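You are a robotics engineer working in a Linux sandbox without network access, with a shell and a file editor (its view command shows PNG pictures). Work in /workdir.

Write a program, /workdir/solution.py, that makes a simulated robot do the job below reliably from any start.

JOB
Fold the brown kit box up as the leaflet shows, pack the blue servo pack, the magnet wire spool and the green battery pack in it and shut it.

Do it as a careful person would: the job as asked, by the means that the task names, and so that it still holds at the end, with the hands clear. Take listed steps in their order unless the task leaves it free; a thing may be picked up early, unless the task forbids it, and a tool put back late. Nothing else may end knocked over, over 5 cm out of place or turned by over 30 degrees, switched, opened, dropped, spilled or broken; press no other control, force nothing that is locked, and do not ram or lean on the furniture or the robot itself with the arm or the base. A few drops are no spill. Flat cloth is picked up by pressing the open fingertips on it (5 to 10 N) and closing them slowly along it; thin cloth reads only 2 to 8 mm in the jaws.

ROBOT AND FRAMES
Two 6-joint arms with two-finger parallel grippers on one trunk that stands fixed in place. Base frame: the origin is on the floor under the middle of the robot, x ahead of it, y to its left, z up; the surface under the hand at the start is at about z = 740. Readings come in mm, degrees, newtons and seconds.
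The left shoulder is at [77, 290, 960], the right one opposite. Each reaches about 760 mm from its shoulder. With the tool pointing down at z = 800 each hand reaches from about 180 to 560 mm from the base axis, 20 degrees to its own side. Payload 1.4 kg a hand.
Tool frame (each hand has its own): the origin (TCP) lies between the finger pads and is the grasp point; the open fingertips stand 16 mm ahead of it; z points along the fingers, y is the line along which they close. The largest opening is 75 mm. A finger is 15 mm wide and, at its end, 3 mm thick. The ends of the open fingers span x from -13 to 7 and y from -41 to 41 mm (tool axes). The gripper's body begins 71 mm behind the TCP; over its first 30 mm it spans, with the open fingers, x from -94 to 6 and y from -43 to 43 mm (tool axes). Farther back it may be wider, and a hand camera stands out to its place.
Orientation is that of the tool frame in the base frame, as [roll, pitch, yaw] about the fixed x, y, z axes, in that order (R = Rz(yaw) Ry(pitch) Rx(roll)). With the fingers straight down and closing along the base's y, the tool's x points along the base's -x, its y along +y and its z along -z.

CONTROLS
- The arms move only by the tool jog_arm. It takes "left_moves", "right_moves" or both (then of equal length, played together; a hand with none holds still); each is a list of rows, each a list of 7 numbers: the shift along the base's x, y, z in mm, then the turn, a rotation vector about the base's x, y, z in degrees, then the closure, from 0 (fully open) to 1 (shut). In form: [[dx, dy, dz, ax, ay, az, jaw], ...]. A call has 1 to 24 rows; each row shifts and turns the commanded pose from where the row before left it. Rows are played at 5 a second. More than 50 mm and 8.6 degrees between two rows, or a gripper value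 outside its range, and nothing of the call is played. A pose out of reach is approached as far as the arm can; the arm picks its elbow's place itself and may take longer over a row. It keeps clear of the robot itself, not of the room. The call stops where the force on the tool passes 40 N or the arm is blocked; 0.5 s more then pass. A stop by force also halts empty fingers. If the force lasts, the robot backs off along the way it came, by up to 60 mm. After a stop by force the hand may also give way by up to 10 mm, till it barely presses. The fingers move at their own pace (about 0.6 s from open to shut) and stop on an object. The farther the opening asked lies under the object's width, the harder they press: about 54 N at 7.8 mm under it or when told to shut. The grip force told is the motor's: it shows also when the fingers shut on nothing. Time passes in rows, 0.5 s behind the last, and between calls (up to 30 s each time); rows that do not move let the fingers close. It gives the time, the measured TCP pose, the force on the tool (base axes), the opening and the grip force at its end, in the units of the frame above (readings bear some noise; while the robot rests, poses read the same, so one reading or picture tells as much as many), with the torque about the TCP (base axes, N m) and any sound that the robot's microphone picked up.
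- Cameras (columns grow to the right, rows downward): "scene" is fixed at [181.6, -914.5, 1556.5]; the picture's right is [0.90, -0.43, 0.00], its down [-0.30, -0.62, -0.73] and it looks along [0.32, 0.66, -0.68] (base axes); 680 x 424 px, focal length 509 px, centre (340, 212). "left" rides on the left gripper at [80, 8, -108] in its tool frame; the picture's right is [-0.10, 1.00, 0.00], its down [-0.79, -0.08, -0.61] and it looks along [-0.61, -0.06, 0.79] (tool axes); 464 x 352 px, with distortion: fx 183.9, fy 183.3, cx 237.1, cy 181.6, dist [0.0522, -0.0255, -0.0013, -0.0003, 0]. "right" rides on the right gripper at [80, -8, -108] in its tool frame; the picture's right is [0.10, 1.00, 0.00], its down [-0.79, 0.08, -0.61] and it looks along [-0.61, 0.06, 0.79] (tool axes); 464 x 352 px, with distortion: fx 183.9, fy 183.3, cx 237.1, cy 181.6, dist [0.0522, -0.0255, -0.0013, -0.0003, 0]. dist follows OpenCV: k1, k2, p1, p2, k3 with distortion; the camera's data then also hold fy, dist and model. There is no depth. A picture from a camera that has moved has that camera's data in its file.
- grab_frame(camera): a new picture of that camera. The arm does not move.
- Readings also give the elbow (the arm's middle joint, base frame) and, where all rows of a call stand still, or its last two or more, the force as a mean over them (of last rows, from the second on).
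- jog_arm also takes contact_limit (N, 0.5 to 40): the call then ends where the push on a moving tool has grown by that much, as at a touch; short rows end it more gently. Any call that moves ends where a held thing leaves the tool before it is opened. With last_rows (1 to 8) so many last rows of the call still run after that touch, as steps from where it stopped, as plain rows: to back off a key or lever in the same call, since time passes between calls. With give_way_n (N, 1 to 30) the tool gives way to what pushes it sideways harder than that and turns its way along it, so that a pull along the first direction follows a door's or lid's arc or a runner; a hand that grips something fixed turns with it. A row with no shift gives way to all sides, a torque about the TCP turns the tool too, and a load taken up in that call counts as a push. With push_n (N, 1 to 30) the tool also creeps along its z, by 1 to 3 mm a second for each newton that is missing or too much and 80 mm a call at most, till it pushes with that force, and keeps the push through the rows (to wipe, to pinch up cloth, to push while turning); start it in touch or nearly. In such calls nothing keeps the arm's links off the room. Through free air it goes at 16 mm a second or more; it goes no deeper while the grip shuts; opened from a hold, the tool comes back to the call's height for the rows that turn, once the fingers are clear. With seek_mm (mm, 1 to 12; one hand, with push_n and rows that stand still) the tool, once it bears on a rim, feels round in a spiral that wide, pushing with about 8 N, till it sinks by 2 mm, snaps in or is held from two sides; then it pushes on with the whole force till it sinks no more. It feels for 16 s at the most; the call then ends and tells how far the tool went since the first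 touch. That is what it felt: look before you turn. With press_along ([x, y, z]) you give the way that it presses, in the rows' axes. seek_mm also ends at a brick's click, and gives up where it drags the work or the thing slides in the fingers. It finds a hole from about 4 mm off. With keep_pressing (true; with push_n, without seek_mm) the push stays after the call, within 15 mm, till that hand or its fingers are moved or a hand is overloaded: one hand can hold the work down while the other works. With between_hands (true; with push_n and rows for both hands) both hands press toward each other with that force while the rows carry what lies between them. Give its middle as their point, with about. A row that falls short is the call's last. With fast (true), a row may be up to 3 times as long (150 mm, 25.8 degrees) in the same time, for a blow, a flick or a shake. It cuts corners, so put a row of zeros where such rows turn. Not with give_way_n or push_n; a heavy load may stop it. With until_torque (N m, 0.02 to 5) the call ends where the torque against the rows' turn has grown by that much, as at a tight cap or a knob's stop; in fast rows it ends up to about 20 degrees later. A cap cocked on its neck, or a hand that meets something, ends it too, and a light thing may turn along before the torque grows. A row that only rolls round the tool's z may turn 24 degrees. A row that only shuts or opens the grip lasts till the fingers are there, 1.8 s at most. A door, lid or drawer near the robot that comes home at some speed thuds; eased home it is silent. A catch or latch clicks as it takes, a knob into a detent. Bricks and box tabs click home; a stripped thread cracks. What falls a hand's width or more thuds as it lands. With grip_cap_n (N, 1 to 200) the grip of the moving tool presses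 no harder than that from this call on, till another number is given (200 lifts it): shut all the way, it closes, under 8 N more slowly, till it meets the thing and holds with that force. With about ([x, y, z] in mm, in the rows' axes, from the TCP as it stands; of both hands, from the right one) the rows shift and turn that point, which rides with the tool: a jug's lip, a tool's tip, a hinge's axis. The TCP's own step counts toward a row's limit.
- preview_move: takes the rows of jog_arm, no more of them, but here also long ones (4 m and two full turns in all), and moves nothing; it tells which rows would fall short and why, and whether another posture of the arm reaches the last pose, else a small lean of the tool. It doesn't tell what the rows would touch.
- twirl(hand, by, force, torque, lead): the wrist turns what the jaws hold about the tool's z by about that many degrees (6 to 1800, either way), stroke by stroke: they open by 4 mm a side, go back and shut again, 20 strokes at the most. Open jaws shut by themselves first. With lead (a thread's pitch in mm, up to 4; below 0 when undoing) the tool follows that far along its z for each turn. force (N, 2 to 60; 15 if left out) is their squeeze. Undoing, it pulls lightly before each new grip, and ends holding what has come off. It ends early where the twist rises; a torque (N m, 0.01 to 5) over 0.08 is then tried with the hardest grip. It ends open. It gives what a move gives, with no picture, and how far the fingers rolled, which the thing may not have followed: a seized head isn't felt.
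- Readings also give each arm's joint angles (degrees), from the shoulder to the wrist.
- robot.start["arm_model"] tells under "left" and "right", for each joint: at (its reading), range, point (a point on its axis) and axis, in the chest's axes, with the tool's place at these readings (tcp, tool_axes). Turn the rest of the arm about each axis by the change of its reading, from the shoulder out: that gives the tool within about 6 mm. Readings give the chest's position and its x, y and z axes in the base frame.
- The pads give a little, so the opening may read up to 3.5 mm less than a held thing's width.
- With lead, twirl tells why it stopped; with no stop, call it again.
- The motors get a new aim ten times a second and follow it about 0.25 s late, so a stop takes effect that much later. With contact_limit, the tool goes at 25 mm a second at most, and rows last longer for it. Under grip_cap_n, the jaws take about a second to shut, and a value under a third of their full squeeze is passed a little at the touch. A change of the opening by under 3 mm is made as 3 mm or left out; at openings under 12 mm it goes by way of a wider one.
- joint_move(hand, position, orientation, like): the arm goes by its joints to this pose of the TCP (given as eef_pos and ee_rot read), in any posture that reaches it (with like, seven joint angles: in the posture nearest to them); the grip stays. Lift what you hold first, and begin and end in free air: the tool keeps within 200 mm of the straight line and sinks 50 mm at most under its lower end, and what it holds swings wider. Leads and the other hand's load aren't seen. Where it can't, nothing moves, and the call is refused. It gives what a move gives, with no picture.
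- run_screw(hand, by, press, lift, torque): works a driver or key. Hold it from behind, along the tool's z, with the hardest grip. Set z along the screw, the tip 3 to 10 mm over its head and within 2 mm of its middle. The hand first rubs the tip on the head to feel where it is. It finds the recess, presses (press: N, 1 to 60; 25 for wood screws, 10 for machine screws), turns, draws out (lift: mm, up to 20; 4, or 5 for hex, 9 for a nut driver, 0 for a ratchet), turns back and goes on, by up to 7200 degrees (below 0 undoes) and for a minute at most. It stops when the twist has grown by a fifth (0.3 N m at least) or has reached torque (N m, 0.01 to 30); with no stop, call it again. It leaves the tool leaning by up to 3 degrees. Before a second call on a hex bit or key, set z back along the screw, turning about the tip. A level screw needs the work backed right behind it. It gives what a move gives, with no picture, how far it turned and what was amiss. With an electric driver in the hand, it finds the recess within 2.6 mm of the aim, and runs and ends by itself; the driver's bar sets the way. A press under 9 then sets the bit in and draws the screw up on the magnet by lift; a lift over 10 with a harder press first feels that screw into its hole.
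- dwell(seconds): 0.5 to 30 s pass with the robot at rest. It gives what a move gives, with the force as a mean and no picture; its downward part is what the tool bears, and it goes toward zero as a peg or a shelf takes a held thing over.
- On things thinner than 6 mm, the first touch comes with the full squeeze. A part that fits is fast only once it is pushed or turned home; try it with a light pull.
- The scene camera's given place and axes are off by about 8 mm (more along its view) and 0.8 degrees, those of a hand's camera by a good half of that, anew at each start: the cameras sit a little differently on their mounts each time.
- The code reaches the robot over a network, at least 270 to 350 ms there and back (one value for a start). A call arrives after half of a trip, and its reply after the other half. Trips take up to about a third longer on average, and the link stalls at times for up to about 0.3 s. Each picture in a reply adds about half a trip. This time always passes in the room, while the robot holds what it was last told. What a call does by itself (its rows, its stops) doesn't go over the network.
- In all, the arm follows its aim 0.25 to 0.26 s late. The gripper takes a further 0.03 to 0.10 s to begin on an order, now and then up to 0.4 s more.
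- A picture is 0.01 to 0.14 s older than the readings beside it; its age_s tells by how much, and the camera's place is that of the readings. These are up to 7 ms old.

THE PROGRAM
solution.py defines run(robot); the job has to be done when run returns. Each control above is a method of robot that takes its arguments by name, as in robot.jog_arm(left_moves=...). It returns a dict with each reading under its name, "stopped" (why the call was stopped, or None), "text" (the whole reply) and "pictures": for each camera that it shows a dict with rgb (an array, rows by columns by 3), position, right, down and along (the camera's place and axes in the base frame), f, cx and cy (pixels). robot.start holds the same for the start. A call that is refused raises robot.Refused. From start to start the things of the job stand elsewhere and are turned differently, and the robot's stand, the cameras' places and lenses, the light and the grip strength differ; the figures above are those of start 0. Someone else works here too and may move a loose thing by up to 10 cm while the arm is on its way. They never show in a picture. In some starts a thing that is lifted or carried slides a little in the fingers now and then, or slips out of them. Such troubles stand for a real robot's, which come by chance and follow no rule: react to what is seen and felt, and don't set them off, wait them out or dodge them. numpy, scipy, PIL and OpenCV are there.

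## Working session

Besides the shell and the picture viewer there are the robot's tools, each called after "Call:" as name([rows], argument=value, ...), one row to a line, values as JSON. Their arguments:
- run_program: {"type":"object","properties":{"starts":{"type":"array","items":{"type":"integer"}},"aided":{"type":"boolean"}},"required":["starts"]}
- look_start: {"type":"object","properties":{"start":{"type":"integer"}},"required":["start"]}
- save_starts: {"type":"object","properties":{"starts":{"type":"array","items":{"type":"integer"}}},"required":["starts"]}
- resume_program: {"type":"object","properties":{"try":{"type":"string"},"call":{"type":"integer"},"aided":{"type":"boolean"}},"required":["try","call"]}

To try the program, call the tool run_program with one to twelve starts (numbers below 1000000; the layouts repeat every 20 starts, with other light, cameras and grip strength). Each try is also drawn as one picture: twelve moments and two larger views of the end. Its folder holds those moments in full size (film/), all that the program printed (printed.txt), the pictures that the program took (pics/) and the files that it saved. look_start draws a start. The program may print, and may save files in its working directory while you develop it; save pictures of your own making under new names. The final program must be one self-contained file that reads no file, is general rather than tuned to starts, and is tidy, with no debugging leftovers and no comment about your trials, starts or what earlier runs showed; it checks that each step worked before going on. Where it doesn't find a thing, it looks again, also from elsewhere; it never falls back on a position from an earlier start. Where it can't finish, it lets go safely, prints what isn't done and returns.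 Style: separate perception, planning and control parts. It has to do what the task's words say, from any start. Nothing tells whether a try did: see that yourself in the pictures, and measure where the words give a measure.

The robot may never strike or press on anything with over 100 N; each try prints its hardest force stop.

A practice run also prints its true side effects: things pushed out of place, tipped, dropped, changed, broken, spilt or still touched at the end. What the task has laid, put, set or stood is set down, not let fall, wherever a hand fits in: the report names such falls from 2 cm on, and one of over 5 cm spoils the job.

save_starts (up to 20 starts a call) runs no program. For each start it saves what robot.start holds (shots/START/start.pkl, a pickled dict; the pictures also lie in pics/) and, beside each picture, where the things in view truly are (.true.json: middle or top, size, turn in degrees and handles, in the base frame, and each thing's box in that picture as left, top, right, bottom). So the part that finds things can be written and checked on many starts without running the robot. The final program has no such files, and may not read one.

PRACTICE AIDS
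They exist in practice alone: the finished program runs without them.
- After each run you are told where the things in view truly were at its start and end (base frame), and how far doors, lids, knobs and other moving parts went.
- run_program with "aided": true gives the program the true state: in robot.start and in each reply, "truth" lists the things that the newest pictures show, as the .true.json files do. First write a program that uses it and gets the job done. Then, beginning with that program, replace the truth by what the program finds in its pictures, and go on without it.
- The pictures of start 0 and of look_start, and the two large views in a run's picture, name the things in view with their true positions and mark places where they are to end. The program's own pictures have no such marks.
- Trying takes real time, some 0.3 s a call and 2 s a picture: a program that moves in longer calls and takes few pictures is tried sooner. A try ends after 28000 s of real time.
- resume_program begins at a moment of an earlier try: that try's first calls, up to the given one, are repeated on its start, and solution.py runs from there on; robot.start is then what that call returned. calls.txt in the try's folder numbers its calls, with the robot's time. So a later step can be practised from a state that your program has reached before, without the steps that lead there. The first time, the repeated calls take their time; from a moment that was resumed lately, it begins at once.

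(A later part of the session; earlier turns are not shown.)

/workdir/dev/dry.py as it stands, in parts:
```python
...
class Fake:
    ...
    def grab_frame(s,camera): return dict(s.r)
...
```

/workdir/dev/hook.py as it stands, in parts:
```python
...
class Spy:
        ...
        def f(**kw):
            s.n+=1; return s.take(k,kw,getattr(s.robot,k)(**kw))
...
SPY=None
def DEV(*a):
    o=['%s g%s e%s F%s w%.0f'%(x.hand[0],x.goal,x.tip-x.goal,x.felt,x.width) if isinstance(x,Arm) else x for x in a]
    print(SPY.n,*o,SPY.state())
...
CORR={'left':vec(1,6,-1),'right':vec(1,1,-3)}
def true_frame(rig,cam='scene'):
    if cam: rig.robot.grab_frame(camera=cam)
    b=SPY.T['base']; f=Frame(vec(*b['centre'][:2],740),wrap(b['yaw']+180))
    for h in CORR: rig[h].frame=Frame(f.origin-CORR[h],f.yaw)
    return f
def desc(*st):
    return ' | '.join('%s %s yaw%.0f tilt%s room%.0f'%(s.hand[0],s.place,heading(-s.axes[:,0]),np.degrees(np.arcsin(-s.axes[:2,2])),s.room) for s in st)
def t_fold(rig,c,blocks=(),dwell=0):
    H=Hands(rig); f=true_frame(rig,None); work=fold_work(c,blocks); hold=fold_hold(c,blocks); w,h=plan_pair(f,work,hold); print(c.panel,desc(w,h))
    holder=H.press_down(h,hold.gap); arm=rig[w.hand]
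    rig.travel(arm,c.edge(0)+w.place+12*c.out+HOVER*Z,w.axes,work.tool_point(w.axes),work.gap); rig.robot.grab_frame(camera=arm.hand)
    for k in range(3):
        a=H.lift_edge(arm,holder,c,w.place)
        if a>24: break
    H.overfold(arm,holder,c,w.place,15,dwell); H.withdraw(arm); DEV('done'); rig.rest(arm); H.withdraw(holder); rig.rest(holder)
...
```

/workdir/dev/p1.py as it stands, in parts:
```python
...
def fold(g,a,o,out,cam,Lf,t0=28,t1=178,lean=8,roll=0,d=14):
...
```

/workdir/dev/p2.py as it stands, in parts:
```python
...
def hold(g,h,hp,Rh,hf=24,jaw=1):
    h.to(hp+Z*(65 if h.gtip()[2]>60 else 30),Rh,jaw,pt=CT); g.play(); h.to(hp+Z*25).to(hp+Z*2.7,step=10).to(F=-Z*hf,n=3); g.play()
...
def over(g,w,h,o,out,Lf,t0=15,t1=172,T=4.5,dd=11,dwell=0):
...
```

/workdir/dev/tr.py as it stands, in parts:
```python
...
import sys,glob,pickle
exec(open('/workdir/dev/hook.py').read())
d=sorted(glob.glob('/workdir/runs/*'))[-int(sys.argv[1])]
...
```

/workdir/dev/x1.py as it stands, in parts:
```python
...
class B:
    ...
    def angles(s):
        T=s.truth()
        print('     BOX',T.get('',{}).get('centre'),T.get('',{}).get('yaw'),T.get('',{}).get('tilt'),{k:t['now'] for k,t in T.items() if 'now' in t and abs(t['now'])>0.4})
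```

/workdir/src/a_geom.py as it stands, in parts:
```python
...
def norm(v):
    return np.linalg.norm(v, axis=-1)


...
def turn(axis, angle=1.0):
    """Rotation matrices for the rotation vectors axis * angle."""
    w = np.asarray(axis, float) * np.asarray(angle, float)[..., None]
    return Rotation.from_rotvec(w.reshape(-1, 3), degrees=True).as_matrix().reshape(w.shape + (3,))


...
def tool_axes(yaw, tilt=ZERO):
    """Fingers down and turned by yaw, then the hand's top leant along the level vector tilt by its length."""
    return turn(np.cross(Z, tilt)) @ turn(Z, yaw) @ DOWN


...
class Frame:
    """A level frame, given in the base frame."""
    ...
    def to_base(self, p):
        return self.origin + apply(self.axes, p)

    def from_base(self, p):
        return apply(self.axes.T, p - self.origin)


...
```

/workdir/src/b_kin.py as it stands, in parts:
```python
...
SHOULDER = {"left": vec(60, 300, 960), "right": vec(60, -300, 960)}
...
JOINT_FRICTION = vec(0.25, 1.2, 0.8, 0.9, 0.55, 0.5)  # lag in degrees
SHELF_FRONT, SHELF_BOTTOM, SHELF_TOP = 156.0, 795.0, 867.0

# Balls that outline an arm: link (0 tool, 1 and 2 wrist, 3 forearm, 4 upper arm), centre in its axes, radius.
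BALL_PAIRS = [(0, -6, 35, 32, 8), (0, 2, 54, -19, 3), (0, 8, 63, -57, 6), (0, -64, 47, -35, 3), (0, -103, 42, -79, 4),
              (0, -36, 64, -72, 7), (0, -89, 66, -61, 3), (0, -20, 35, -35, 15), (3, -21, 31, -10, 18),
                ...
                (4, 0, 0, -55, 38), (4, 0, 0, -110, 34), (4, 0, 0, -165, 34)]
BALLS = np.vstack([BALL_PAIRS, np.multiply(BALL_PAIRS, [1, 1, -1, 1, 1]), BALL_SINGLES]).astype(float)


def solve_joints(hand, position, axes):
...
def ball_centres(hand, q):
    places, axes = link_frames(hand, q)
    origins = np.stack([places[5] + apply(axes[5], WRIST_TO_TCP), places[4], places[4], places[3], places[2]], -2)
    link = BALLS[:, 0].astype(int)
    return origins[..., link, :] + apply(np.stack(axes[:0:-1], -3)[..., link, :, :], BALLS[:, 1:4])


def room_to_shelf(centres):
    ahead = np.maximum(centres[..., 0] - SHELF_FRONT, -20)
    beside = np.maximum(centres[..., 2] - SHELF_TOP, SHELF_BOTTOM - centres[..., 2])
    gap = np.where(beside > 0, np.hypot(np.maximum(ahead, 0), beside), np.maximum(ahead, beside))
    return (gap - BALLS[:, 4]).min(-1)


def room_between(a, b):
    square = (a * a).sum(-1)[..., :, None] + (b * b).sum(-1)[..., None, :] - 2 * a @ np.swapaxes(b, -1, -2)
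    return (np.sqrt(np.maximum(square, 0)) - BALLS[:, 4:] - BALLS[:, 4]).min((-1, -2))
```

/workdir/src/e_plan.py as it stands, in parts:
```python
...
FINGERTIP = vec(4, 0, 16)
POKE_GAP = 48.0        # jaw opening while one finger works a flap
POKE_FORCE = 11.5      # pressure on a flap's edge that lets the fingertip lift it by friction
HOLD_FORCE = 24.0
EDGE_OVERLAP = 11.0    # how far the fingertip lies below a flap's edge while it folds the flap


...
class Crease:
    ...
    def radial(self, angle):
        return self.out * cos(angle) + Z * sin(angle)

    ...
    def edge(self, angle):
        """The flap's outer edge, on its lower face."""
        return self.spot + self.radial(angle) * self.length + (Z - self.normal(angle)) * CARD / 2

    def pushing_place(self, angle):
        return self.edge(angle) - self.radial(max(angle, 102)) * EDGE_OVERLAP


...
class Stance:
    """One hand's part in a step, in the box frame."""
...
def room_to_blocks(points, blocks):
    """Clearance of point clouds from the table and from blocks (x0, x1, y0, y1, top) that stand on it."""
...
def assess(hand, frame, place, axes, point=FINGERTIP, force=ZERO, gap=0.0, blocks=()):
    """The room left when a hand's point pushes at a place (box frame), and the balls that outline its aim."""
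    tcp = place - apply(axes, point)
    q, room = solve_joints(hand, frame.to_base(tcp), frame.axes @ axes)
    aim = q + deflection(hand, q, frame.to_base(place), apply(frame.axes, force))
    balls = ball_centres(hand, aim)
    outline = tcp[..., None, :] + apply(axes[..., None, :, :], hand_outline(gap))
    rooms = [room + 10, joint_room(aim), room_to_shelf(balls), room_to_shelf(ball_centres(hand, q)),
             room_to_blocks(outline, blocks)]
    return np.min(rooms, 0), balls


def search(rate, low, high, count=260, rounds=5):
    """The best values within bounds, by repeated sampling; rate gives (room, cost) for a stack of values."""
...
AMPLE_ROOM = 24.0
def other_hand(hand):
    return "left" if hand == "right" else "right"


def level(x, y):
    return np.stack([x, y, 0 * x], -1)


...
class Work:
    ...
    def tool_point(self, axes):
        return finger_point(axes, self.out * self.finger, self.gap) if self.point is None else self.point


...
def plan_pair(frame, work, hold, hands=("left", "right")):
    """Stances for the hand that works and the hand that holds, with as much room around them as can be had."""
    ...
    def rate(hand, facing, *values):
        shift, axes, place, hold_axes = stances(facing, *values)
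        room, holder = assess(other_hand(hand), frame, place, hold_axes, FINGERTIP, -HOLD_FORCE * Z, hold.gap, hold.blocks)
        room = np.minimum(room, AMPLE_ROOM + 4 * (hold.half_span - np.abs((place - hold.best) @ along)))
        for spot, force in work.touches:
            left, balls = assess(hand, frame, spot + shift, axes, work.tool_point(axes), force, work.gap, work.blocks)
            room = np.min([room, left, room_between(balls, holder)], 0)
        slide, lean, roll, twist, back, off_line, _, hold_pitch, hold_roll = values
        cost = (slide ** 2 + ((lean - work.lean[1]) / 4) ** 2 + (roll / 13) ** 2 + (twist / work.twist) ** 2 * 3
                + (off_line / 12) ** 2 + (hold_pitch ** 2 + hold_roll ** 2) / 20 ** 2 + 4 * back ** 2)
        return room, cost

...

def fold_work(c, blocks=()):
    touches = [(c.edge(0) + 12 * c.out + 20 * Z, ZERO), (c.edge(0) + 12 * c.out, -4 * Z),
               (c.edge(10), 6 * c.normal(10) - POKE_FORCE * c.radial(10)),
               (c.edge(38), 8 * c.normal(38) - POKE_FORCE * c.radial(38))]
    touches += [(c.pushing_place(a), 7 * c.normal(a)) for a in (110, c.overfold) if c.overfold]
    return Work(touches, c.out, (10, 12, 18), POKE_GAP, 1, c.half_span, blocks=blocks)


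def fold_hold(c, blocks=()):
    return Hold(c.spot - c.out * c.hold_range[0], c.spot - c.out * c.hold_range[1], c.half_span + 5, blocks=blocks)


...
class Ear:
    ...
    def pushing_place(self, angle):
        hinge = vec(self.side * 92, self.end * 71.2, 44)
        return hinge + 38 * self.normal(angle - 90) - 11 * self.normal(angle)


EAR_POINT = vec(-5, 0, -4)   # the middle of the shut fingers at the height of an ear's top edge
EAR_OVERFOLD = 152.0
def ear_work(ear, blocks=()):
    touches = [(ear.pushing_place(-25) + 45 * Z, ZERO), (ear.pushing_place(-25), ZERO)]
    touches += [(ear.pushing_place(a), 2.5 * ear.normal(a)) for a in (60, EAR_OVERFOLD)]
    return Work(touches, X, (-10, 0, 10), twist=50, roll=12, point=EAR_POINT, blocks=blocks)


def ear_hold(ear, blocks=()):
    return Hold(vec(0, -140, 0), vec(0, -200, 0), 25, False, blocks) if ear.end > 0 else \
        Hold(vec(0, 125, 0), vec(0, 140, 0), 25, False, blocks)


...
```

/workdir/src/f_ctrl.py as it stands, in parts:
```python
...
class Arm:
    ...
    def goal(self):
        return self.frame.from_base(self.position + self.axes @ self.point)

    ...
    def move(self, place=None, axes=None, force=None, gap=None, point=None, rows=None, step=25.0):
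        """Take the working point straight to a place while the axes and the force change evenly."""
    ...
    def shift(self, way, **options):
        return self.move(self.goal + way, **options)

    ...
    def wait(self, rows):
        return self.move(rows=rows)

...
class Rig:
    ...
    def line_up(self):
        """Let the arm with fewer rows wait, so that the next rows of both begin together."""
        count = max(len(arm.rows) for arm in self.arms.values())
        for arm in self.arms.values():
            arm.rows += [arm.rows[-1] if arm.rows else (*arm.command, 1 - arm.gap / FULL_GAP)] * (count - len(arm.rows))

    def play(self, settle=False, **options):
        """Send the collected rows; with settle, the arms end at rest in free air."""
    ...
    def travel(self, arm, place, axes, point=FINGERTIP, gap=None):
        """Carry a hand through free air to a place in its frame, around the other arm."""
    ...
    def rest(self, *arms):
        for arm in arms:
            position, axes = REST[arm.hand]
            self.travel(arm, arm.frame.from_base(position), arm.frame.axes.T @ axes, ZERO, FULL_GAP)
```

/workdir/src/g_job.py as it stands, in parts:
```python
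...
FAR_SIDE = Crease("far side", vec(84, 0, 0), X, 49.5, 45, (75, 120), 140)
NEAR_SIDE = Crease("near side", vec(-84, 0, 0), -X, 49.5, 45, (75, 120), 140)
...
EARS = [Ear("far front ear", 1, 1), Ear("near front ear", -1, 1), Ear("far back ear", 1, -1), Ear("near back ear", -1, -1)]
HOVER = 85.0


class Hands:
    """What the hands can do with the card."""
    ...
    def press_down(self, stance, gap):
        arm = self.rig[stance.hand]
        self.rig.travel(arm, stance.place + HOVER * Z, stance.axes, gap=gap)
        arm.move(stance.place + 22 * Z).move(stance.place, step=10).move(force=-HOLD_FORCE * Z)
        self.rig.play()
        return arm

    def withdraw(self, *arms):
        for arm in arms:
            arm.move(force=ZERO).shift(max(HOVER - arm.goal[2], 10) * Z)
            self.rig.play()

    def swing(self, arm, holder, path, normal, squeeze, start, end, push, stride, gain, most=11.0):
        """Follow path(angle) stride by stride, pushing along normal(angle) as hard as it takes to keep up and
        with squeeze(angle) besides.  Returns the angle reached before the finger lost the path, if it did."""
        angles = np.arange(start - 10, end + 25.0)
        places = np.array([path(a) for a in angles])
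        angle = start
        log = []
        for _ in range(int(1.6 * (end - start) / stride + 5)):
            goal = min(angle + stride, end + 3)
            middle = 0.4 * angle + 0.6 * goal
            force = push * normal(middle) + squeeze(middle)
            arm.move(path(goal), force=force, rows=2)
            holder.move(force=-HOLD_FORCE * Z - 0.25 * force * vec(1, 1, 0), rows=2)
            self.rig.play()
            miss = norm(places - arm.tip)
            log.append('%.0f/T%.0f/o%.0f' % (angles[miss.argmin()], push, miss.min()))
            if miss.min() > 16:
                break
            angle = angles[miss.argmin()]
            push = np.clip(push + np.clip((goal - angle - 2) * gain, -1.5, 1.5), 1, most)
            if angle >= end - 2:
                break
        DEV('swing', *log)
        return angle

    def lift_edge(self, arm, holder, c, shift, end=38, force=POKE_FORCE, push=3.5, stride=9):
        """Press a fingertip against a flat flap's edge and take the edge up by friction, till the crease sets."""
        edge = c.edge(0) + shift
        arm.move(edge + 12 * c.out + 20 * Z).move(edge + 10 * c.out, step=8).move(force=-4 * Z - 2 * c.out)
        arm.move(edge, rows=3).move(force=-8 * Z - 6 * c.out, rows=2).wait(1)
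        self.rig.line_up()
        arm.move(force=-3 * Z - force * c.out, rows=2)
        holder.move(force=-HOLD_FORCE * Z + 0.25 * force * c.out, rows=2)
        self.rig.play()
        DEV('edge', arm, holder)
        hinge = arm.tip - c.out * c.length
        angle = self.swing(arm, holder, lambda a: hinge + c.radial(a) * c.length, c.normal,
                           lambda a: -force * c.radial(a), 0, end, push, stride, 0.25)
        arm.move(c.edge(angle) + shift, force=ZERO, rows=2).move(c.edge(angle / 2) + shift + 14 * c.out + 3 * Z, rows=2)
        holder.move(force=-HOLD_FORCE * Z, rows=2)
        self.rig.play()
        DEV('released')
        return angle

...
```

```bash
cd /workdir && python - <<'E'
import re
p='src/b_kin.py'; s=open(p).read()
a=s.index('BALL_PAIRS = '); b=s.index('BALLS = np.vstack')
s=s[:a]+'''BALL_PAIRS = [(0, -5, 40, 29, 6), (0, 6, 51, -29, 6), (0, 1, 60, -66, 5), (0, -54, 55, -28, 3), (0, -95, 14, -101, 3),
              (0, -52, 63, -76, 3), (0, -91, 59, -59, 5), (0, -21, 30, -23, 6), (2, -84, 20, -4, 12),
              (2, -9, 19, -71, 29), (3, -15, 27, -12, 21), (3, 63, 21, -242, 37), (3, 15, 42, -215, 40)]
BALL_SINGLES = [(0, -16, 7, -115, 17), (0, -44, -2, -92, 10), (0, 95, 2, -125, 10), (0, 39, -4, -127, 4),
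                (0, 90, -4, -107, 4), (0, -89, 8, -62, 8), (1, -3, 1, 12, 30), (1, -4, -1, -15, 29), (2, 11, 0, 32, 21),
                (2, -68, 0, 11, 29), (2, -67, -1, -21, 31), (2, 0, 0, -58, 46), (2, -39, 0, -29, 31),
                (3, -13, 1, 6, 32), (3, -2, 0, -32, 43), (3, 0, 0, -89, 35), (3, 0, 0, -135, 32), (3, 0, 0, -185, 30),
                (4, 3, 0, -54, 45), (4, 2, 1, -110, 36)]
'''+s[b:]
s=s.replace('156.0, 795.0, 867.0','160.0, 792.0, 864.0')
s=s.replace('''    square = (a * a).sum(-1)[..., :, None] + (b * b).sum(-1)[..., None, :] - 2 * a @ np.swapaxes(b, -1, -2)
    return (np.sqrt(np.maximum(square, 0)) - BALLS[:, 4:] - BALLS[:, 4]).min((-1, -2))''','''    a, b = ((centres - SHOULDER["left"]).astype(np.float32) for centres in (a, b))
    square = (a * a).sum(-1)[..., :, None] + (b * b).sum(-1)[..., None, :] - 2 * a @ np.swapaxes(b, -1, -2)
    return (np.sqrt(np.abs(square)) - BALL_REACH).min((-1, -2))''')
s=s.replace('''BALL_SINGLES]).astype(float)
''','''BALL_SINGLES]).astype(float)
BALL_REACH = (BALLS[:, 4:] + BALLS[:, 4]).astype(np.float32)
''')
open(p,'w').write(s)

p='src/e_plan.py'; s=open(p).read()
s=s.replace('''    balls = ball_centres(hand, aim)
''','''    balls = ball_centres(hand, np.stack([aim, q]))
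''').replace('''room_to_shelf(balls), room_to_shelf(ball_centres(hand, q)),
             room_to_blocks(outline, blocks)]''','''*room_to_shelf(balls), room_to_blocks(outline, blocks)]''').replace('the balls that outline its aim.','the balls that outline the\n    arm as it is aimed and as it stands.')
s=s.replace("room = np.min([room, left, room_between(balls, holder)], 0)","room = np.min([room, left, *room_between(balls, holder)], 0)")
s=s.replace("POKE_GAP = 48.0 ","POKE_GAP = 60.0 ").replace("c.out, (10, 12, 18), POKE_GAP","c.out, (4.5, 5, 5.5), POKE_GAP")
s=s.replace('''    def pushing_place(self, angle):
        return self.edge(angle) - self.radial(max(angle, 102)) * EDGE_OVERLAP
''','''    def pushing_place(self, angle, overlap=EDGE_OVERLAP):
        return self.edge(angle) - self.radial(max(angle, 95)) * overlap
''')
open(p,'w').write(s)

p='src/g_job.py'; s=open(p).read()
a=s.index('    def lift_edge')
s=s[:a]+'''    def fold(self, arm, holder, c, shift, start, axes, end):
        """Press a finger pad against a flap's edge, take the edge up by friction and push the flap over."""
        first = min(EDGE_OVERLAP, c.edge(start)[2])
        force = np.interp(first, (1, 8), (POKE_FORCE, 5))
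        overlap = lambda a: np.interp(a, (start + 30, max(90, start + 31)), (first, EDGE_OVERLAP))
        touch = c.pushing_place(start, first) + shift
        arm.move(touch + 12 * c.out + 20 * Z, axes).move(touch + 10 * c.out, step=8)
        if first < EDGE_OVERLAP:
            arm.move(force=-4 * Z - 2 * c.out).move(touch, rows=3).move(force=-10 * Z - force / 2 * c.out, rows=2).wait(1)
            self.rig.line_up()
            arm.move(force=-3 * Z - force * c.out, rows=2)
            holder.move(force=-HOLD_FORCE * Z + 0.25 * force * c.out, rows=2)
        else:
            arm.move(touch, force=-3 * c.out, rows=3)
        self.rig.play()
        DEV('edge', arm, holder)
        found = arm.tip - touch
        path = lambda a: c.pushing_place(a, overlap(a)) + shift + found * np.interp(a, (40, 100), (1, 0.4))
        squeeze = lambda a: -force * np.interp(a, (30, 80), (1, 0)) * c.radial(a)
        stride = lambda a: np.interp(a, (15, 50), (9, 18))
        angle = self.swing(arm, holder, path, c.normal, squeeze, start, end, 5.5, stride, 0.2)
        if angle > 100:
            arm.wait(20); self.rig.play(); DEV('held')
        for a in np.linspace(angle, min(angle, 60), 2 + int(max(angle - 60, 0) / 14))[1:]:
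            arm.move(path(a), force=ZERO, rows=1)
        arm.move(c.edge(min(angle, 60) / 2) * vec(1, 1, 0) + shift + 12 * c.out + max(arm.goal[2], 12) * Z)
        holder.move(force=-HOLD_FORCE * Z, rows=3)
        self.rig.play()
        return angle

    def fold_ear(self, arm, holder, ear):
        arm.move(ear.pushing_place(-25), step=15).move(ear.pushing_place(-5), rows=2)
        self.rig.play()
        angle = self.swing(arm, holder, ear.pushing_place, ear.normal, lambda a: ZERO, -5, EAR_OVERFOLD, 3, lambda a: 20, 0.1, 7)
        arm.wait(10); self.rig.play(); DEV('ear over', arm)
        for a in np.linspace(angle, min(angle, 55), 6)[1:]:
            arm.move(ear.pushing_place(a), force=ZERO, rows=1)
'''
s=s.replace("for _ in range(int(1.6 * (end - start) / stride + 5)):\n            goal = min(angle + stride, end + 3)","for _ in range(22):\n            goal = min(angle + stride(angle), end + 3)")
s=s.replace("log.append('%.0f/T%.0f/o%.0f' % (angles[miss.argmin()], push, miss.min()))","log.append('%.0f/T%.0f/o%.0f%s' % (angles[miss.argmin()], push, miss.min(), WATCH()))")
s=s.replace('''            angle = angles[miss.argmin()]
''','''            stalled = stalled + 1 if angles[miss.argmin()] < angle + 1.5 and push >= most else 0
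            angle = angles[miss.argmin()]
''').replace("        angle = start\n        log","        angle, stalled = start, 0\n        log").replace("if angle >= end - 2:","if angle >= end - 2 or stalled == 2:")
open(p,'w').write(s)

p='dev/hook.py'; s=open(p).read()
a=s.index('def t_fold')
s=s[:a]+'''KEY={'far side':'fs','near side':'ns','far wing':'fwing','near wing':'nwing','flap':'flap','front':'fw','far front ear':'ffe','near front ear':'nfe','far back ear':'fbe','near back ear':'nbe'}
WATCHED=[]
def ang(n): return SPY.T[n]['now'] if n in SPY.T else 0.
def WATCH(): return '['+','.join('%.0f'%ang(n) if n in SPY.seen else '?' for n in WATCHED)+']'
def t_fold(rig,c,blocks=(),enough=65):
    H=Hands(rig); f=true_frame(rig,None); work=fold_work(c,blocks); hold=fold_hold(c,blocks); w,h=plan_pair(f,work,hold); print(c.panel,desc(w,h))
    holder=H.press_down(h,hold.gap); arm=rig[w.hand]; WATCHED[:]=[KEY[c.panel]]
    for more in (0,-2.5,2.5,5,0,-4):
        axes=turn(c.along,more)@w.axes
        rig.travel(arm,c.edge(0)+w.place+12*c.out+HOVER*Z,axes,work.tool_point(axes),work.gap); rig.robot.grab_frame(camera=arm.hand)
        a=max(ang(KEY[c.panel]),0); DEV('try',more)
        if a>enough: break
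        arm.frame=Frame(true_frame(None).origin-CORR[arm.hand],true_frame(None).yaw)
        H.fold(arm,holder,c,w.place,a,axes,c.overfold); H.withdraw(arm)
    rig.rest(arm); H.withdraw(holder); rig.rest(holder)
def t_ear(rig,e,blocks=()):
    H=Hands(rig); f=true_frame(rig,None); work=ear_work(e); hold=ear_hold(e,blocks); w,h=plan_pair(f,work,hold); print(e.panel,desc(w,h))
    holder=H.press_down(h,hold.gap); arm=rig[w.hand]; WATCHED[:]=[KEY[e.panel],KEY[e.panel][0]+'s']
    rig.travel(arm,e.pushing_place(-25)+60*Z,w.axes,EAR_POINT,0); rig.robot.grab_frame(camera=arm.hand); true_frame(None)
    H.fold_ear(arm,holder,e); arm.shift(60*Z); rig.play(); DEV('done'); rig.rest(arm); H.withdraw(holder); rig.rest(holder)
def boot(robot):
    rig=Rig(robot)
    for a in rig.arms.values(): a.unsure=True
    rig.rest(rig['left'],rig['right']); true_frame(rig); return rig
'''
s=s.replace("    if cam: rig.robot","    if cam and rig: rig.robot").replace("    for h in CORR: rig[h]","    for h in CORR if rig else (): rig[h]")
open(p,'w').write(s)
E
cat > solution.py <<'E'
exec(open('/workdir/dev/hook.py').read())
@wrapped
def run(robot):
    rig=boot(robot)
    t_fold(rig,FAR_SIDE)
    t_fold(rig,NEAR_SIDE,[(88,130,-130,130,48)])
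    for e in EARS: t_ear(rig,e,[(-100,100,-85,85,55)])
    true_frame(rig); DEV('all')
E
time python dev/dry.py; grep -e room -e ABORT /tmp/dry/out.txt
```

```text
56 lines

far side l [ 0.  13.9  0. ] yaw-89 tilt[ 4.8 15.9] room19 | r [-29.4   8.9   2.7] yaw109 tilt[-24.2  17.8] room19
near side r [-0.  22.4 -0. ] yaw84 tilt[ -5.1 -28. ] room17 | l [11.8 35.9  2.7] yaw89 tilt[31.9 18.4] room17
far front ear l [-0. -0. -0.] yaw-83 tilt[-0.2 -2.4] room28 | r [   0.  -138.8    2.7] yaw-51 tilt[ 1.1 -1.4] room28
near front ear l [0. 0. 0.] yaw-87 tilt[ 0.9 -2.9] room26 | r [   0.  -143.4    2.7] yaw-31 tilt[-0.1  0.1] room26
far back ear r [-0. -0. -0.] yaw97 tilt[-1.7 -4.7] room27 | l [  0.  126.8   2.7] yaw73 tilt[1.  3.2] room27
near back ear r [-0. -0. -0.] yaw76 tilt[-2.  -7.6] room25 | l [  0.  131.7   2.7] yaw73 tilt[ 3.8 12.3] room25
real	0m5.720s
user	0m5.523s
sys	0m0.327s
```

Call:
run_program(starts=[15], aided=true)

```text
start 15: the program ran to its end; ended at 85 s after 44 calls; force stops 0; side effects: none; picture: runs/030_start15/film.png
truly, at the start (base frame, mm): brown kit box middle [370.0, 62.0, 741.0], turned -179.0 degrees; blue servo pack middle [599.0, 108.0, 752.0], turned 80.0 degrees; brown kit box inside top [370.0, 60.0, 743.0], turned -179.0 degrees; magnet wire spool middle [598.0, -19.0, 751.0], turned 16.0 degrees; green battery pack middle [564.0, -115.0, 751.0], turned -117.0 degrees; brown kit box right lid wing middle [276.0, -137.0, 741.0], turned to 0.0 degrees (shut 90.0, open 0.0); brown kit box right front ear middle [259.0, 160.0, 741.0], turned to -0.0 degrees (shut 90.0, open 0.0); brown kit box front wall middle [368.0, 161.0, 741.0], turned to -0.0 degrees (shut 90.0, open 0.0); brown kit box lid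 middle [374.0, -132.0, 741.0], turned to 0.0 degrees (shut 90.0, open 0.0); brown kit box wall top middle [367.0, 189.0, 741.0], turned to -0.0 degrees (shut 90.0, open 0.0); brown kit box right side middle [261.0, 59.0, 741.0], turned to -0.0 degrees (shut 90.0, open 0.0); brown kit box right back ear middle [264.0, -39.0, 741.0], turned to 0.0 degrees (shut 90.0, open 0.0); brown kit box inner wall middle [367.0, 216.0, 741.0], turned to 0.0 degrees (shut 90.0, open 0.0); brown kit box back wall middle [372.0, -38.0, 741.0], turned to -0.0 degrees (shut 90.0, open 0.0); brown kit box lid flap middle [376.0, -221.0, 741.0], turned to 0.0 degrees (shut 90.0, open 0.0); brown kit box left lid wing middle [472.0, -133.0, 741.0], turned to 0.0 degrees (shut 90.0, open 0.0)
truly, at the end (base frame, mm): brown kit box middle [371.0, 60.0, 741.0], turned -179.0 degrees; blue servo pack middle [599.0, 108.0, 752.0], turned 80.0 degrees; brown kit box inside top [371.0, 59.0, 743.0], turned -179.0 degrees; magnet wire spool middle [598.0, -19.0, 751.0], turned 16.0 degrees; green battery pack middle [564.0, -115.0, 751.0], turned -117.0 degrees; red t-shirt middle [345.0, 402.0, 775.0], its own corners (two of the hem, then the upper outer ends) [[300.0, 396.0, 743.0], [340.0, 389.0, 741.0], [391.0, 329.0, 741.0], [325.0, 503.0, 741.0]], the middle of its top edge [399.0, 416.0, 747.0], 20% lying open; folded blue t-shirt middle [396.0, -350.0, 771.0], turned -89.0 degrees; folded blue t-shirt middle [399.0, -346.0, 750.0], turned -91.0 degrees; brown kit box lid flap middle [376.0, -222.0, 741.0], turned to -0.0 degrees (shut 90.0, open 0.0); brown kit box inner wall middle [368.0, 215.0, 742.0], turned to -0.0 degrees (shut 90.0, open 0.0); brown kit box wall top middle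 [369.0, 187.0, 742.0], turned to -0.0 degrees (shut 90.0, open 0.0); brown kit box right front ear middle [261.0, 159.0, 742.0], turned to 0.0 degrees (shut 90.0, open 0.0); brown kit box front wall middle [369.0, 160.0, 742.0], turned to 0.0 degrees (shut 90.0, open 0.0); brown kit box right lid wing middle [277.0, -138.0, 742.0], turned to 0.0 degrees (shut 90.0, open 0.0); blue tray middle [329.0, -570.0, 757.0], turned -90.0 degrees; brown kit box lid middle [375.0, -133.0, 742.0], turned to -0.0 degrees (shut 90.0, open 0.0)
truly, parts that move: brown kit box right lid wing turns from 90 (shut) to 0 (open) degrees: 0 at the start, 0 to 0 on the way, 0 at the end; brown kit box right front ear turns from 90 (shut) to 0 (open) degrees: -0 at the start, -0 to -0 on the way, 0 at the end; brown kit box front wall turns from 90 (shut) to 0 (open) degrees: -0 at the start, -0 to -0 on the way, 0 at the end; brown kit box lid turns from 90 (shut) to 0 (open) degrees: 0 at the start, -0.1 to 0 on the way, -0 at the end; brown kit box wall top turns from 90 (shut) to 0 (open) degrees: -0 at the start, -0 to -0 on the way, -0 at the end; brown kit box right side turns from 90 (shut) to 0 (open) degrees: -0 at the start, -0 to 0.1 on the way, 0.1 at the end; brown kit box right back ear turns from 90 (shut) to 0 (open) degrees: 0 at the start, 0 to 0.1 on the way, 0.1 at the end; brown kit box inner wall turns from 90 (shut) to 0 (open) degrees: 0 at the start, 0 to 0 on the way, -0 at the end
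```

```bash
cd /workdir && ./o | cut -c1-330
```

```text
far side l [ 0.  13.9  0. ] yaw-89 tilt[ 4.8 15.9] room19 | r [-29.4   8.9   2.7] yaw109 tilt[-24.2  17.8] room19
10 try 0 B(371,61,741)1/0 
11 edge l g[133.5  13.9   0. ] e[-5.7 -4.   0.3] F[10.2 -0.4  7.4] w61 r g[-29.4   8.9   2.7] e[-5.6 -0.8  2. ] F[-6.5  3.6 26.9] w0 B(371,61,741)1/0 
18 swing 9/T6/o2[6] 12/T5/o2[10] 12/T6/o2[10] 13/T7/o2[10] 15/T8/o2[12] 19/T10/o2[16] 83/T10/o19[6] B(371,61,741)1/0 fs=6
22 try -2.5 B(371,61,741)1/0 fs=6
23 edge l g[133.8  13.9   0. ] e[-4.8  0.8  0.7] F[ 7.4 -0.5  5.8] w60 r g[-29.4   8.9   2.7] e[-5.5  0.4  2.3] F[-5.3  0.6 27.6] w0 B(371,61,741)1/0 fs=6
35 swing 17/T6/o1[16] 26/T5/o2[24] 32/T4/o1[31] 39/T5/o1[36] 50/T6/o0[48] 67/T7/o2[63] 90/T6/o4[87] 120/T5/o2[118] 135/T3/o2[135] 136/T4/o1[136] 137/T5/o2[136] 138/T5/o2[137] B(371,61,741)1/0 fs=137 ffe=-5 fbe=-5
36 held B(371,61,741)1/0 fs=137 ffe=-6 fbe=-6
40 try 2.5 B(371,61,741)1/0 fs=81
near side l [  0.  -22.9   0. ] yaw-90 tilt[-5.2 22.8] room17 | r [  4.8 -45.1   2.7] yaw-84 tilt[ 32.6 -11.6] room17
ABORT Stopped('the right hand finds no way to its place')
end 85.1
```

```bash
cd /workdir && python - <<'E'
p='src/e_plan.py'; s=open(p).read()
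s=s.replace('''        room = np.minimum(room, AMPLE_ROOM + 4 * (hold''','''        room = np.minimum(room, assess(other_hand(hand), frame, place + HOVER * Z, hold_axes)[0] + 6)
        room = np.minimum(room, AMPLE_ROOM + 4 * (hold''')
s=s.replace("touches = [(c.edge(0) + 12 * c.out + 20 * Z, ZERO),","touches = [(c.edge(0) + 12 * c.out + HOVER * Z, ZERO),")
s=s.replace("HOLD_FORCE = 24.0\n","HOLD_FORCE = 24.0\nHOVER = 72.0           # height at which a fingertip clears the walls\n")
s=s.replace('''def fold_work(''','''def plan_single(frames, touches, facing, spread, tilt=15.0, lean=ZERO, point=FINGERTIP, gap=0.0, blocks=(),
                hands=("left", "right"), turns=(0, 180)):
    """A stance for one hand that serves for all touches (place, force) in each of the frames."""
    def axes_of(yaw, x, y):
        return tool_axes(yaw, lean + level(x, y))

    def rate(hand, middle, yaw, x, y):
        axes = axes_of(middle + yaw, x, y)
        room = np.min([assess(hand, frame, place, axes, point, force, gap, blocks)[0]
                       for frame in frames for place, force in touches], 0)
        return room, (x * x + y * y) / 10 ** 2 + 2 * (yaw / (spread + 1)) ** 2

    options = []
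    for hand in hands:
        for middle in facing + vec(*turns):
            values, room, merit = search(lambda *v: rate(hand, middle, *v), [-spread, -tilt, -tilt], [spread, tilt, tilt], 80, 4)
            yaw, x, y = map(np.asarray, values)
            reach = norm(frames[0].to_base(touches[0][0]) - SHOULDER[hand])
            options.append((merit - reach / 200, Stance(hand, touches[0][0], axes_of(middle + yaw, x, y), room)))
    return max(options, key=lambda option: option[0])[1]


def fold_work(''',1)
open(p,'w').write(s)
p='src/g_job.py'; s=open(p).read()
s=s.replace("HOVER = 85.0\n","")
s=s.replace('''    def swing(''','''    def drag(self, stance, way, spin, press=9.0):
        """Slide the card under two spread fingertips by way (box frame) and turn it about them."""
        arm = self.rig[stance.hand]
        self.rig.travel(arm, stance.place + HOVER * Z, stance.axes, gap=70)
        arm.move(stance.place + 22 * Z).move(stance.place, step=10).move(force=-press * Z).wait(1)
        self.rig.play()
        goal, pull = arm.tip + way, 3.0
        arm.move(stance.place + way, turn(Z, spin) @ stance.axes, step=12, force=-press * Z + way / (norm(way) + 10) * pull)
        self.rig.play()
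        for _ in range(4):
            miss = (goal - arm.tip) * vec(1, 1, 0)
            DEV('drag', miss, arm)
            if norm(miss) < 4:
                break
            arm.shift(0.8 * miss, rows=2)
            self.rig.play()
        arm.move(arm.tip, force=-press * Z, rows=2)
        self.withdraw(arm)
        return arm

    def swing(''',1)
open(p,'w').write(s)
p='dev/hook.py'; s=open(p).read()
s+='''def t_drag(rig,x,y,yaw,spot=vec(0,-140,CARD)):
    H=Hands(rig); f=true_frame(rig,None); g=Frame(vec(x,y,740),yaw)
    st=plan_single([f,g],[(spot,-9*Z),(spot+HOVER*Z,ZERO)],0,60,1,gap=70,turns=(0,)); print('drag',desc(st))
    arm=H.drag(st,f.from_base(g.to_base(spot))-spot,yaw-f.yaw); rig.rest(arm); true_frame(rig); DEV('dragged')
'''
open(p,'w').write(s)
E
cat > solution.py <<'E'
exec(open('/workdir/dev/hook.py').read())
@wrapped
def run(robot):
    rig=boot(robot)
    t_drag(rig,400,60,-4)
    t_fold(rig,NEAR_SIDE,[(88,130,-130,130,48)])
    for e in EARS: t_ear(rig,e,[(-100,100,-85,85,55)])
    true_frame(rig); DEV('all')
E
time python dev/dry.py; grep -e room -e ABORT /tmp/dry/out.txt; tail -2 runs/030_start15/calls.txt
```

```text
42 lines

drag r [   0.  -140.     2.7] yaw-0 tilt[-0. -0.] room29
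near side l [-0.   1.2 -0. ] yaw-87 tilt[-4.6 14.8] room13 | r [13.  -2.8  2.7] yaw-80 tilt[ 25.9 -20.5] room13
far front ear l [-0. -0. -0.] yaw-91 tilt[ 0.3 -3.6] room28 | r [   0.  -141.1    2.7] yaw-41 tilt[ 2.9 -2.6] room28
near front ear l [0. 0. 0.] yaw-87 tilt[ 0.9 -2.9] room26 | r [   0.  -143.4    2.7] yaw-31 tilt[-0.1  0.1] room26
far back ear r [-0. -0. -0.] yaw97 tilt[-1.7 -4.7] room27 | l [  0.  126.8   2.7] yaw73 tilt[1.  3.2] room27
near back ear r [-0. -0. -0.] yaw76 tilt[-2.  -7.6] room25 | l [  0.  131.7   2.7] yaw73 tilt[ 3.8 12.3] room25
43 83.5 s jog_arm
44 85.1 s jog_arm
real	0m5.910s
user	0m5.631s
sys	0m0.403s
```

Call:
resume_program(try="030_start15", call=44, aided=true)

```text
start 15: the program ran to its end; ended at 137 s after 26 calls; force stops 0; side effects: kit box is still touched; kit box left back ear is still touched; picture: runs/031_start15/film.png
truly, at the start (base frame, mm): brown kit box middle [370.0, 62.0, 741.0], turned -179.0 degrees; blue servo pack middle [599.0, 108.0, 752.0], turned 80.0 degrees; brown kit box inside top [370.0, 60.0, 743.0], turned -179.0 degrees; magnet wire spool middle [598.0, -19.0, 751.0], turned 16.0 degrees; green battery pack middle [564.0, -115.0, 751.0], turned -117.0 degrees; brown kit box right lid wing middle [276.0, -137.0, 741.0], turned to 0.0 degrees (shut 90.0, open 0.0); brown kit box right front ear middle [259.0, 160.0, 741.0], turned to -0.0 degrees (shut 90.0, open 0.0); brown kit box front wall middle [368.0, 161.0, 741.0], turned to -0.0 degrees (shut 90.0, open 0.0); brown kit box lid middle [374.0, -132.0, 741.0], turned to 0.0 degrees (shut 90.0, open 0.0); brown kit box wall top middle [367.0, 189.0, 741.0], turned to -0.0 degrees (shut 90.0, open 0.0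); brown kit box right side middle [261.0, 59.0, 741.0], turned to -0.0 degrees (shut 90.0, open 0.0); brown kit box right back ear middle [264.0, -39.0, 741.0], turned to 0.0 degrees (shut 90.0, open 0.0); brown kit box inner wall middle [367.0, 216.0, 741.0], turned to 0.0 degrees (shut 90.0, open 0.0); brown kit box back wall middle [372.0, -38.0, 741.0], turned to -0.0 degrees (shut 90.0, open 0.0); brown kit box lid flap middle [376.0, -221.0, 741.0], turned to 0.0 degrees (shut 90.0, open 0.0); brown kit box left lid wing middle [472.0, -133.0, 741.0], turned to 0.0 degrees (shut 90.0, open 0.0)
truly, at the end (base frame, mm): brown kit box middle [381.0, 60.0, 741.0], turned -179.0 degrees; blue servo pack middle [599.0, 108.0, 752.0], turned 80.0 degrees; brown kit box inside top [381.0, 58.0, 743.0], turned -179.0 degrees; magnet wire spool middle [598.0, -19.0, 751.0], turned 16.0 degrees; green battery pack middle [564.0, -115.0, 751.0], turned -117.0 degrees; brown kit box left side middle [472.0, 61.0, 765.0], turned to 73.8 degrees (shut 90.0, open 0.0); brown kit box back wall middle [383.0, -40.0, 741.0], turned to 0.2 degrees (shut 90.0, open 0.0); brown kit box right side middle [272.0, 57.0, 742.0], turned to 0.1 degrees (shut 90.0, open 0.0); brown kit box front wall middle [379.0, 159.0, 742.0], turned to 0.1 degrees (shut 90.0, open 0.0); brown kit box left back ear middle [475.0, -37.0, 765.0], turned to -2.0 degrees (shut 90.0, open 0.0); brown kit box right back ear middle [274.0, -41.0, 742.0], turned to 0.4 degrees (shut 90.0, open 0.0); brown kit box left front ear middle [470.0, 162.0, 765.0], turned to -0.8 degrees (shut 90.0, open 0.0); brown kit box wall top middle [378.0, 187.0, 742.0], turned to -0.0 degrees (shut 90.0, open 0.0); brown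 kit box right front ear middle [270.0, 158.0, 742.0], turned to 0.1 degrees (shut 90.0, open 0.0); brown kit box inner wall middle [378.0, 214.0, 742.0], turned to -0.0 degrees (shut 90.0, open 0.0); brown kit box lid middle [385.0, -134.0, 742.0], turned to -0.1 degrees (shut 90.0, open 0.0)
truly, parts that move: brown kit box right lid wing turns from 90 (shut) to 0 (open) degrees: 0 at the start, 0 to 0.1 on the way, 0.1 at the end; brown kit box right front ear turns from 90 (shut) to 0 (open) degrees: -0 at the start, -0 to 0.1 on the way, 0.1 at the end; brown kit box front wall turns from 90 (shut) to 0 (open) degrees: -0 at the start, -0 to 0.1 on the way, 0.1 at the end; brown kit box lid turns from 90 (shut) to 0 (open) degrees: 0 at the start, -0.1 to 0.1 on the way, -0.1 at the end; brown kit box wall top turns from 90 (shut) to 0 (open) degrees: -0 at the start, -0 to -0 on the way, -0 at the end; brown kit box right side turns from 90 (shut) to 0 (open) degrees: -0 at the start, -0 to 0.1 on the way, 0.1 at the end; brown kit box right back ear turns from 90 (shut) to 0 (open) degrees: 0 at the start, 0 to 0.4 on the way, 0.4 at the end; brown kit box inner wall turns from 90 (shut) to 0 (open) degrees: 0 at the start, 0 to 0 on the way, -0 at the end
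```

```bash
cd /workdir && ./o | cut -c1-420
```

```text
drag r [   0.  -140.     2.7] yaw-0 tilt[-0. -0.] room29
8 drag [12.4 -0.1 -0. ] r g[  16.8 -140.     2.7] e[-17.    0.2  -1.9] F[-7.4 -1.1  9. ] w70 B(372,60,741)1/0 fs=81
9 drag [ 6.1  1.1 -0. ] r g[  26.7 -140.1    2.7] e[-20.6  -0.9  -1.6] F[-8.4 -1.6 10.2] w70 B(377,59,741)1/0 fs=81
10 drag [ 2.1  1.5 -0. ] r g[  31.6 -139.2    2.7] e[-21.5  -2.2  -1.8] F[-8.3 -1.3  8.8] w70 B(380,59,741)1/0 fs=81
13 dragged B(380,59,742)1/0 
near side l [-0.   4.1 -0. ] yaw-83 tilt[-4.8 20.8] room14 | r [10.   7.7  2.7] yaw-77 tilt[ 19.  -24.9] room14
17 try 0 B(380,59,741)1/0 fs=74 fbe=-3
18 edge l g[-133.5    4.1    0. ] e[5.7 2.5 3.5] F[-11.3   2.1   6.3] w61 r g[10.   7.7  2.7] e[-9.6 -4.5 -2.7] F[ 1.5 -3.9 27.9] w0 B(381,59,741)1/0 fs=74 fbe=-3
19 swing 129/T6/o41[0] B(381,59,741)1/0 fs=74 fbe=-3
23 try -2.5 B(381,60,741)1/0 fs=74 fbe=-3
24 edge l g[-133.5    4.1    0. ] e[ 59.8 -14.9  14. ] F[-1.6  1.1  1.4] w60 r g[10.   7.7  2.7] e[-8.8 -4.1 -0.6] F[ 3.7 -2.  26.2] w0 B(381,60,741)1/0 fs=74 fbe=-3
25 swing 40/T6/o17[0] B(381,60,741)1/0 fs=74 fbe=-2
26 NOTE [('left hand out of reach, approached as far as the arm can', 'row 2 (row 2: the arm would meet the other arm; short by 19.0 mm and 3.0 degrees)')]
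ABORT Stopped('the left hand fell short: row 2 (row 2: the arm would meet the other arm; short by 19.0 mm and 3.0 degrees)')
end 136.5
```

```bash
cd /workdir && cat > solution.py <<'E'
exec(open('/workdir/dev/hook.py').read())
@wrapped
def run(robot):
    rig=boot(robot); c=NEAR_SIDE; blocks=[(88,130,-130,130,48)]
    H=Hands(rig); f=true_frame(rig,None); work=fold_work(c,blocks); hold=fold_hold(c,blocks); w,h=plan_pair(f,work,hold); print(c.panel,desc(w,h))
    holder=H.press_down(h,hold.gap); arm=rig[w.hand]; WATCHED[:]=['ns']
    edge=c.edge(0)+w.place
    for more in (0,5,10):
        axes=turn(c.along,more)@w.axes
        rig.travel(arm,edge+12*c.out+HOVER*Z,axes,work.tool_point(axes),work.gap); rig.robot.grab_frame(camera=arm.hand)
        arm.move(edge+14*c.out+20*Z).move(edge+14*c.out,step=8).move(force=-8*Z).wait(2); rig.play(); DEV('table',more,arm); rig.robot.grab_frame(camera=arm.hand)
        arm.move(force=-4*Z-2*c.out).move(edge,rows=3).move(force=-10*Z-6*c.out,rows=2).wait(2); rig.play(); DEV('seat',arm)
        arm.move(force=-3*Z-11.5*c.out,rows=2).wait(1); rig.play(); DEV('edge',arm); rig.robot.grab_frame(camera=arm.hand)
        for k in range(6):
            arm.move(edge+(k+1)*1.2*Z,force=(k*1.5-1)*Z-11.5*c.out,rows=1); rig.play(); DEV(k,arm,WATCH())
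            if arm.tip[0]>-110 or ang('ns')>8: break
        arm.move(force=ZERO,rows=2).move(edge+14*c.out+20*Z); rig.play()
E
time python dev/dry.py; grep -e room -e ABORT /tmp/dry/out.txt; sed -n 12,14p runs/031_start15/calls.txt; tail -3 runs/031_start15/calls.txt
```

```text
14 lines

near side l [-0.   1.2 -0. ] yaw-87 tilt[-4.6 14.8] room13 | r [13.  -2.8  2.7] yaw-80 tilt[ 25.9 -20.5] room13
12 27.8 s jog_arm
13 29.2 s jog_arm
14 30.4 s jog_arm
68 133.9 s jog_arm
69 135.2 s jog_arm
70 136.5 s jog_arm
real	0m1.264s
user	0m1.266s
sys	0m0.116s
```

Call:
resume_program(try="031_start15", call=57, aided=true)

```text
start 15: the program ran to its end; ended at 141 s after 20 calls; force stops 1, the hardest at 40 N; side effects: kit box is still touched; kit box left back ear is still touched; picture: runs/032_start15/film.png
truly, at the start (base frame, mm): brown kit box middle [370.0, 62.0, 741.0], turned -179.0 degrees; blue servo pack middle [599.0, 108.0, 752.0], turned 80.0 degrees; brown kit box inside top [370.0, 60.0, 743.0], turned -179.0 degrees; magnet wire spool middle [598.0, -19.0, 751.0], turned 16.0 degrees; green battery pack middle [564.0, -115.0, 751.0], turned -117.0 degrees; brown kit box right lid wing middle [276.0, -137.0, 741.0], turned to 0.0 degrees (shut 90.0, open 0.0); brown kit box right front ear middle [259.0, 160.0, 741.0], turned to -0.0 degrees (shut 90.0, open 0.0); brown kit box front wall middle [368.0, 161.0, 741.0], turned to -0.0 degrees (shut 90.0, open 0.0); brown kit box lid middle [374.0, -132.0, 741.0], turned to 0.0 degrees (shut 90.0, open 0.0); brown kit box wall top middle [367.0, 189.0, 741.0], turned to -0.0 degrees (shut 90.0, open 0.0); brown kit box right side middle [261.0, 59.0, 741.0], turned to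 -0.0 degrees (shut 90.0, open 0.0); brown kit box right back ear middle [264.0, -39.0, 741.0], turned to 0.0 degrees (shut 90.0, open 0.0); brown kit box inner wall middle [367.0, 216.0, 741.0], turned to 0.0 degrees (shut 90.0, open 0.0); brown kit box back wall middle [372.0, -38.0, 741.0], turned to -0.0 degrees (shut 90.0, open 0.0); brown kit box lid flap middle [376.0, -221.0, 741.0], turned to 0.0 degrees (shut 90.0, open 0.0); brown kit box left lid wing middle [472.0, -133.0, 741.0], turned to 0.0 degrees (shut 90.0, open 0.0)
truly, at the end (base frame, mm): brown kit box middle [381.0, 59.0, 741.0], turned -179.0 degrees; blue servo pack middle [599.0, 108.0, 752.0], turned 80.0 degrees; brown kit box inside top [381.0, 58.0, 743.0], turned -179.0 degrees; magnet wire spool middle [598.0, -19.0, 751.0], turned 16.0 degrees; green battery pack middle [564.0, -115.0, 751.0], turned -117.0 degrees; brown kit box right side middle [272.0, 57.0, 742.0], turned to 0.0 degrees (shut 90.0, open 0.0); brown kit box left side middle [471.0, 61.0, 765.0], turned to 75.1 degrees (shut 90.0, open 0.0); brown kit box right front ear middle [270.0, 158.0, 742.0], turned to 0.1 degrees (shut 90.0, open 0.0); brown kit box back wall middle [383.0, -40.0, 742.0], turned to 0.1 degrees (shut 90.0, open 0.0); brown kit box front wall middle [379.0, 159.0, 742.0], turned to 0.0 degrees (shut 90.0, open 0.0); brown kit box right back ear middle [274.0, -42.0, 742.0], turned to 0.2 degrees (shut 90.0, open 0.0); brown kit box left back ear middle [474.0, -38.0, 765.0], turned to -1.8 degrees (shut 90.0, open 0.0); brown kit box left front ear middle [469.0, 162.0, 765.0], turned to -0.8 degrees (shut 90.0, open 0.0); brown kit box wall top middle [378.0, 186.0, 742.0], turned to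 -0.0 degrees (shut 90.0, open 0.0); brown kit box inner wall middle [377.0, 214.0, 742.0], turned to -0.0 degrees (shut 90.0, open 0.0); brown kit box lid middle [384.0, -134.0, 742.0], turned to -0.1 degrees (shut 90.0, open 0.0)
truly, parts that move: brown kit box right lid wing turns from 90 (shut) to 0 (open) degrees: 0 at the start, 0 to 0.1 on the way, 0.1 at the end; brown kit box right front ear turns from 90 (shut) to 0 (open) degrees: -0 at the start, -0 to 0.1 on the way, 0.1 at the end; brown kit box front wall turns from 90 (shut) to 0 (open) degrees: -0 at the start, -0 to -0 on the way, 0 at the end; brown kit box lid turns from 90 (shut) to 0 (open) degrees: 0 at the start, -0.1 to 0.1 on the way, -0.1 at the end; brown kit box wall top turns from 90 (shut) to 0 (open) degrees: -0 at the start, -0 to -0 on the way, -0 at the end; brown kit box right side turns from 90 (shut) to 0 (open) degrees: -0 at the start, -0 to 0.1 on the way, 0 at the end; brown kit box right back ear turns from 90 (shut) to 0 (open) degrees: 0 at the start, 0 to 0.2 on the way, 0.2 at the end; brown kit box inner wall turns from 90 (shut) to 0 (open) degrees: 0 at the start, 0 to 0 on the way, -0 at the end
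```

```bash
cd /workdir && ./o | cut -c1-120; ls runs/032*/pics | grep png; cat dev/sheet.py
```

```text
near side l [-0.   4.1 -0. ] yaw-83 tilt[-4.8 20.8] room14 | r [10.   7.7  2.7] yaw-77 tilt[ 19.  -24.9] room14
10 table 0 l g[-147.5    4.1    0. ] e[-2.4  3.4  1.4] F[-2.   0.6 18.2] w60 B(380,59,741)1/0 fs=75 fbe=-2
12 seat l g[-133.5    4.1    0. ] e[-11.8   5.7   4.1] F[-13.5   3.   19.6] w59 B(380,59,741)1/0 fs=75 fbe=-2
13 edge l g[-133.5    4.1    0. ] e[5.2 3.7 3.5] F[-12.4   2.8   5.6] w61 B(380,59,741)1/0 fs=75 fbe=-2
15 0 l g[-133.5    4.1    1.2] e[5.9 3.2 2.9] F[-9.6  0.4  1.8] w61 [0] B(380,59,741)1/0 fs=75 fbe=-2
16 1 l g[-133.5    4.1    2.4] e[ 58.1 -17.5  19.5] F[ 1.2 -1.3 -1.9] w60 [0] B(381,59,741)1/0 fs=75 fbe=-2
20 NOTE [('stopped in row 8 (left hand)', 'the force on the tool passed its limit at 40 N (the readings are from after t
ABORT Stopped('stopped in row 8 (left hand): the force on the tool passed its limit at 40 N (the readings are from after
end 140.7
077_scene.png
082_scene.png
087_left.png
090_left.png
093_left.png
099_left.png
import cv2, numpy as np, glob, sys, os
def last(): return sorted(glob.glob('/workdir/runs/*'))[-1]
def sheet(run,cams='left,right,scene',i0=0,i1=999,cols=4,out='/workdir/view/a.png',crop=(90,60,400,320),w=464):
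    ims=[]
    for p in sorted(glob.glob(run+'/pics/*.png')):
        n,c=os.path.basename(p)[:-4].split('_')
        if c not in cams or int(n)==0: continue
        im=cv2.imread(p)
        im=im[crop[1]:crop[3],crop[0]:crop[2]] if c=='scene' else im[::-1,::-1]
        im=cv2.resize(im,(w,w*352//464),interpolation=cv2.INTER_CUBIC)
        cv2.putText(im,n+c[0],(5,20),0,.6,(0,255,255),2); ims.append(im)
    ims=ims[i0:i1]
    while len(ims)%cols: ims.append(np.zeros_like(ims[0]))
    cv2.imwrite(out,np.vstack([np.hstack(ims[i:i+cols]) for i in range(0,len(ims),cols)]))
if __name__=='__main__':
    kw=eval('dict('+(sys.argv[1] if len(sys.argv)>1 else '')+')')
    run=kw.pop('run',None); run=last() if run is None else glob.glob('/workdir/runs/%03d_*'%run if isinstance(run,int) else '/workdir/runs/'+run)[0]
    sheet(run,**kw)
```

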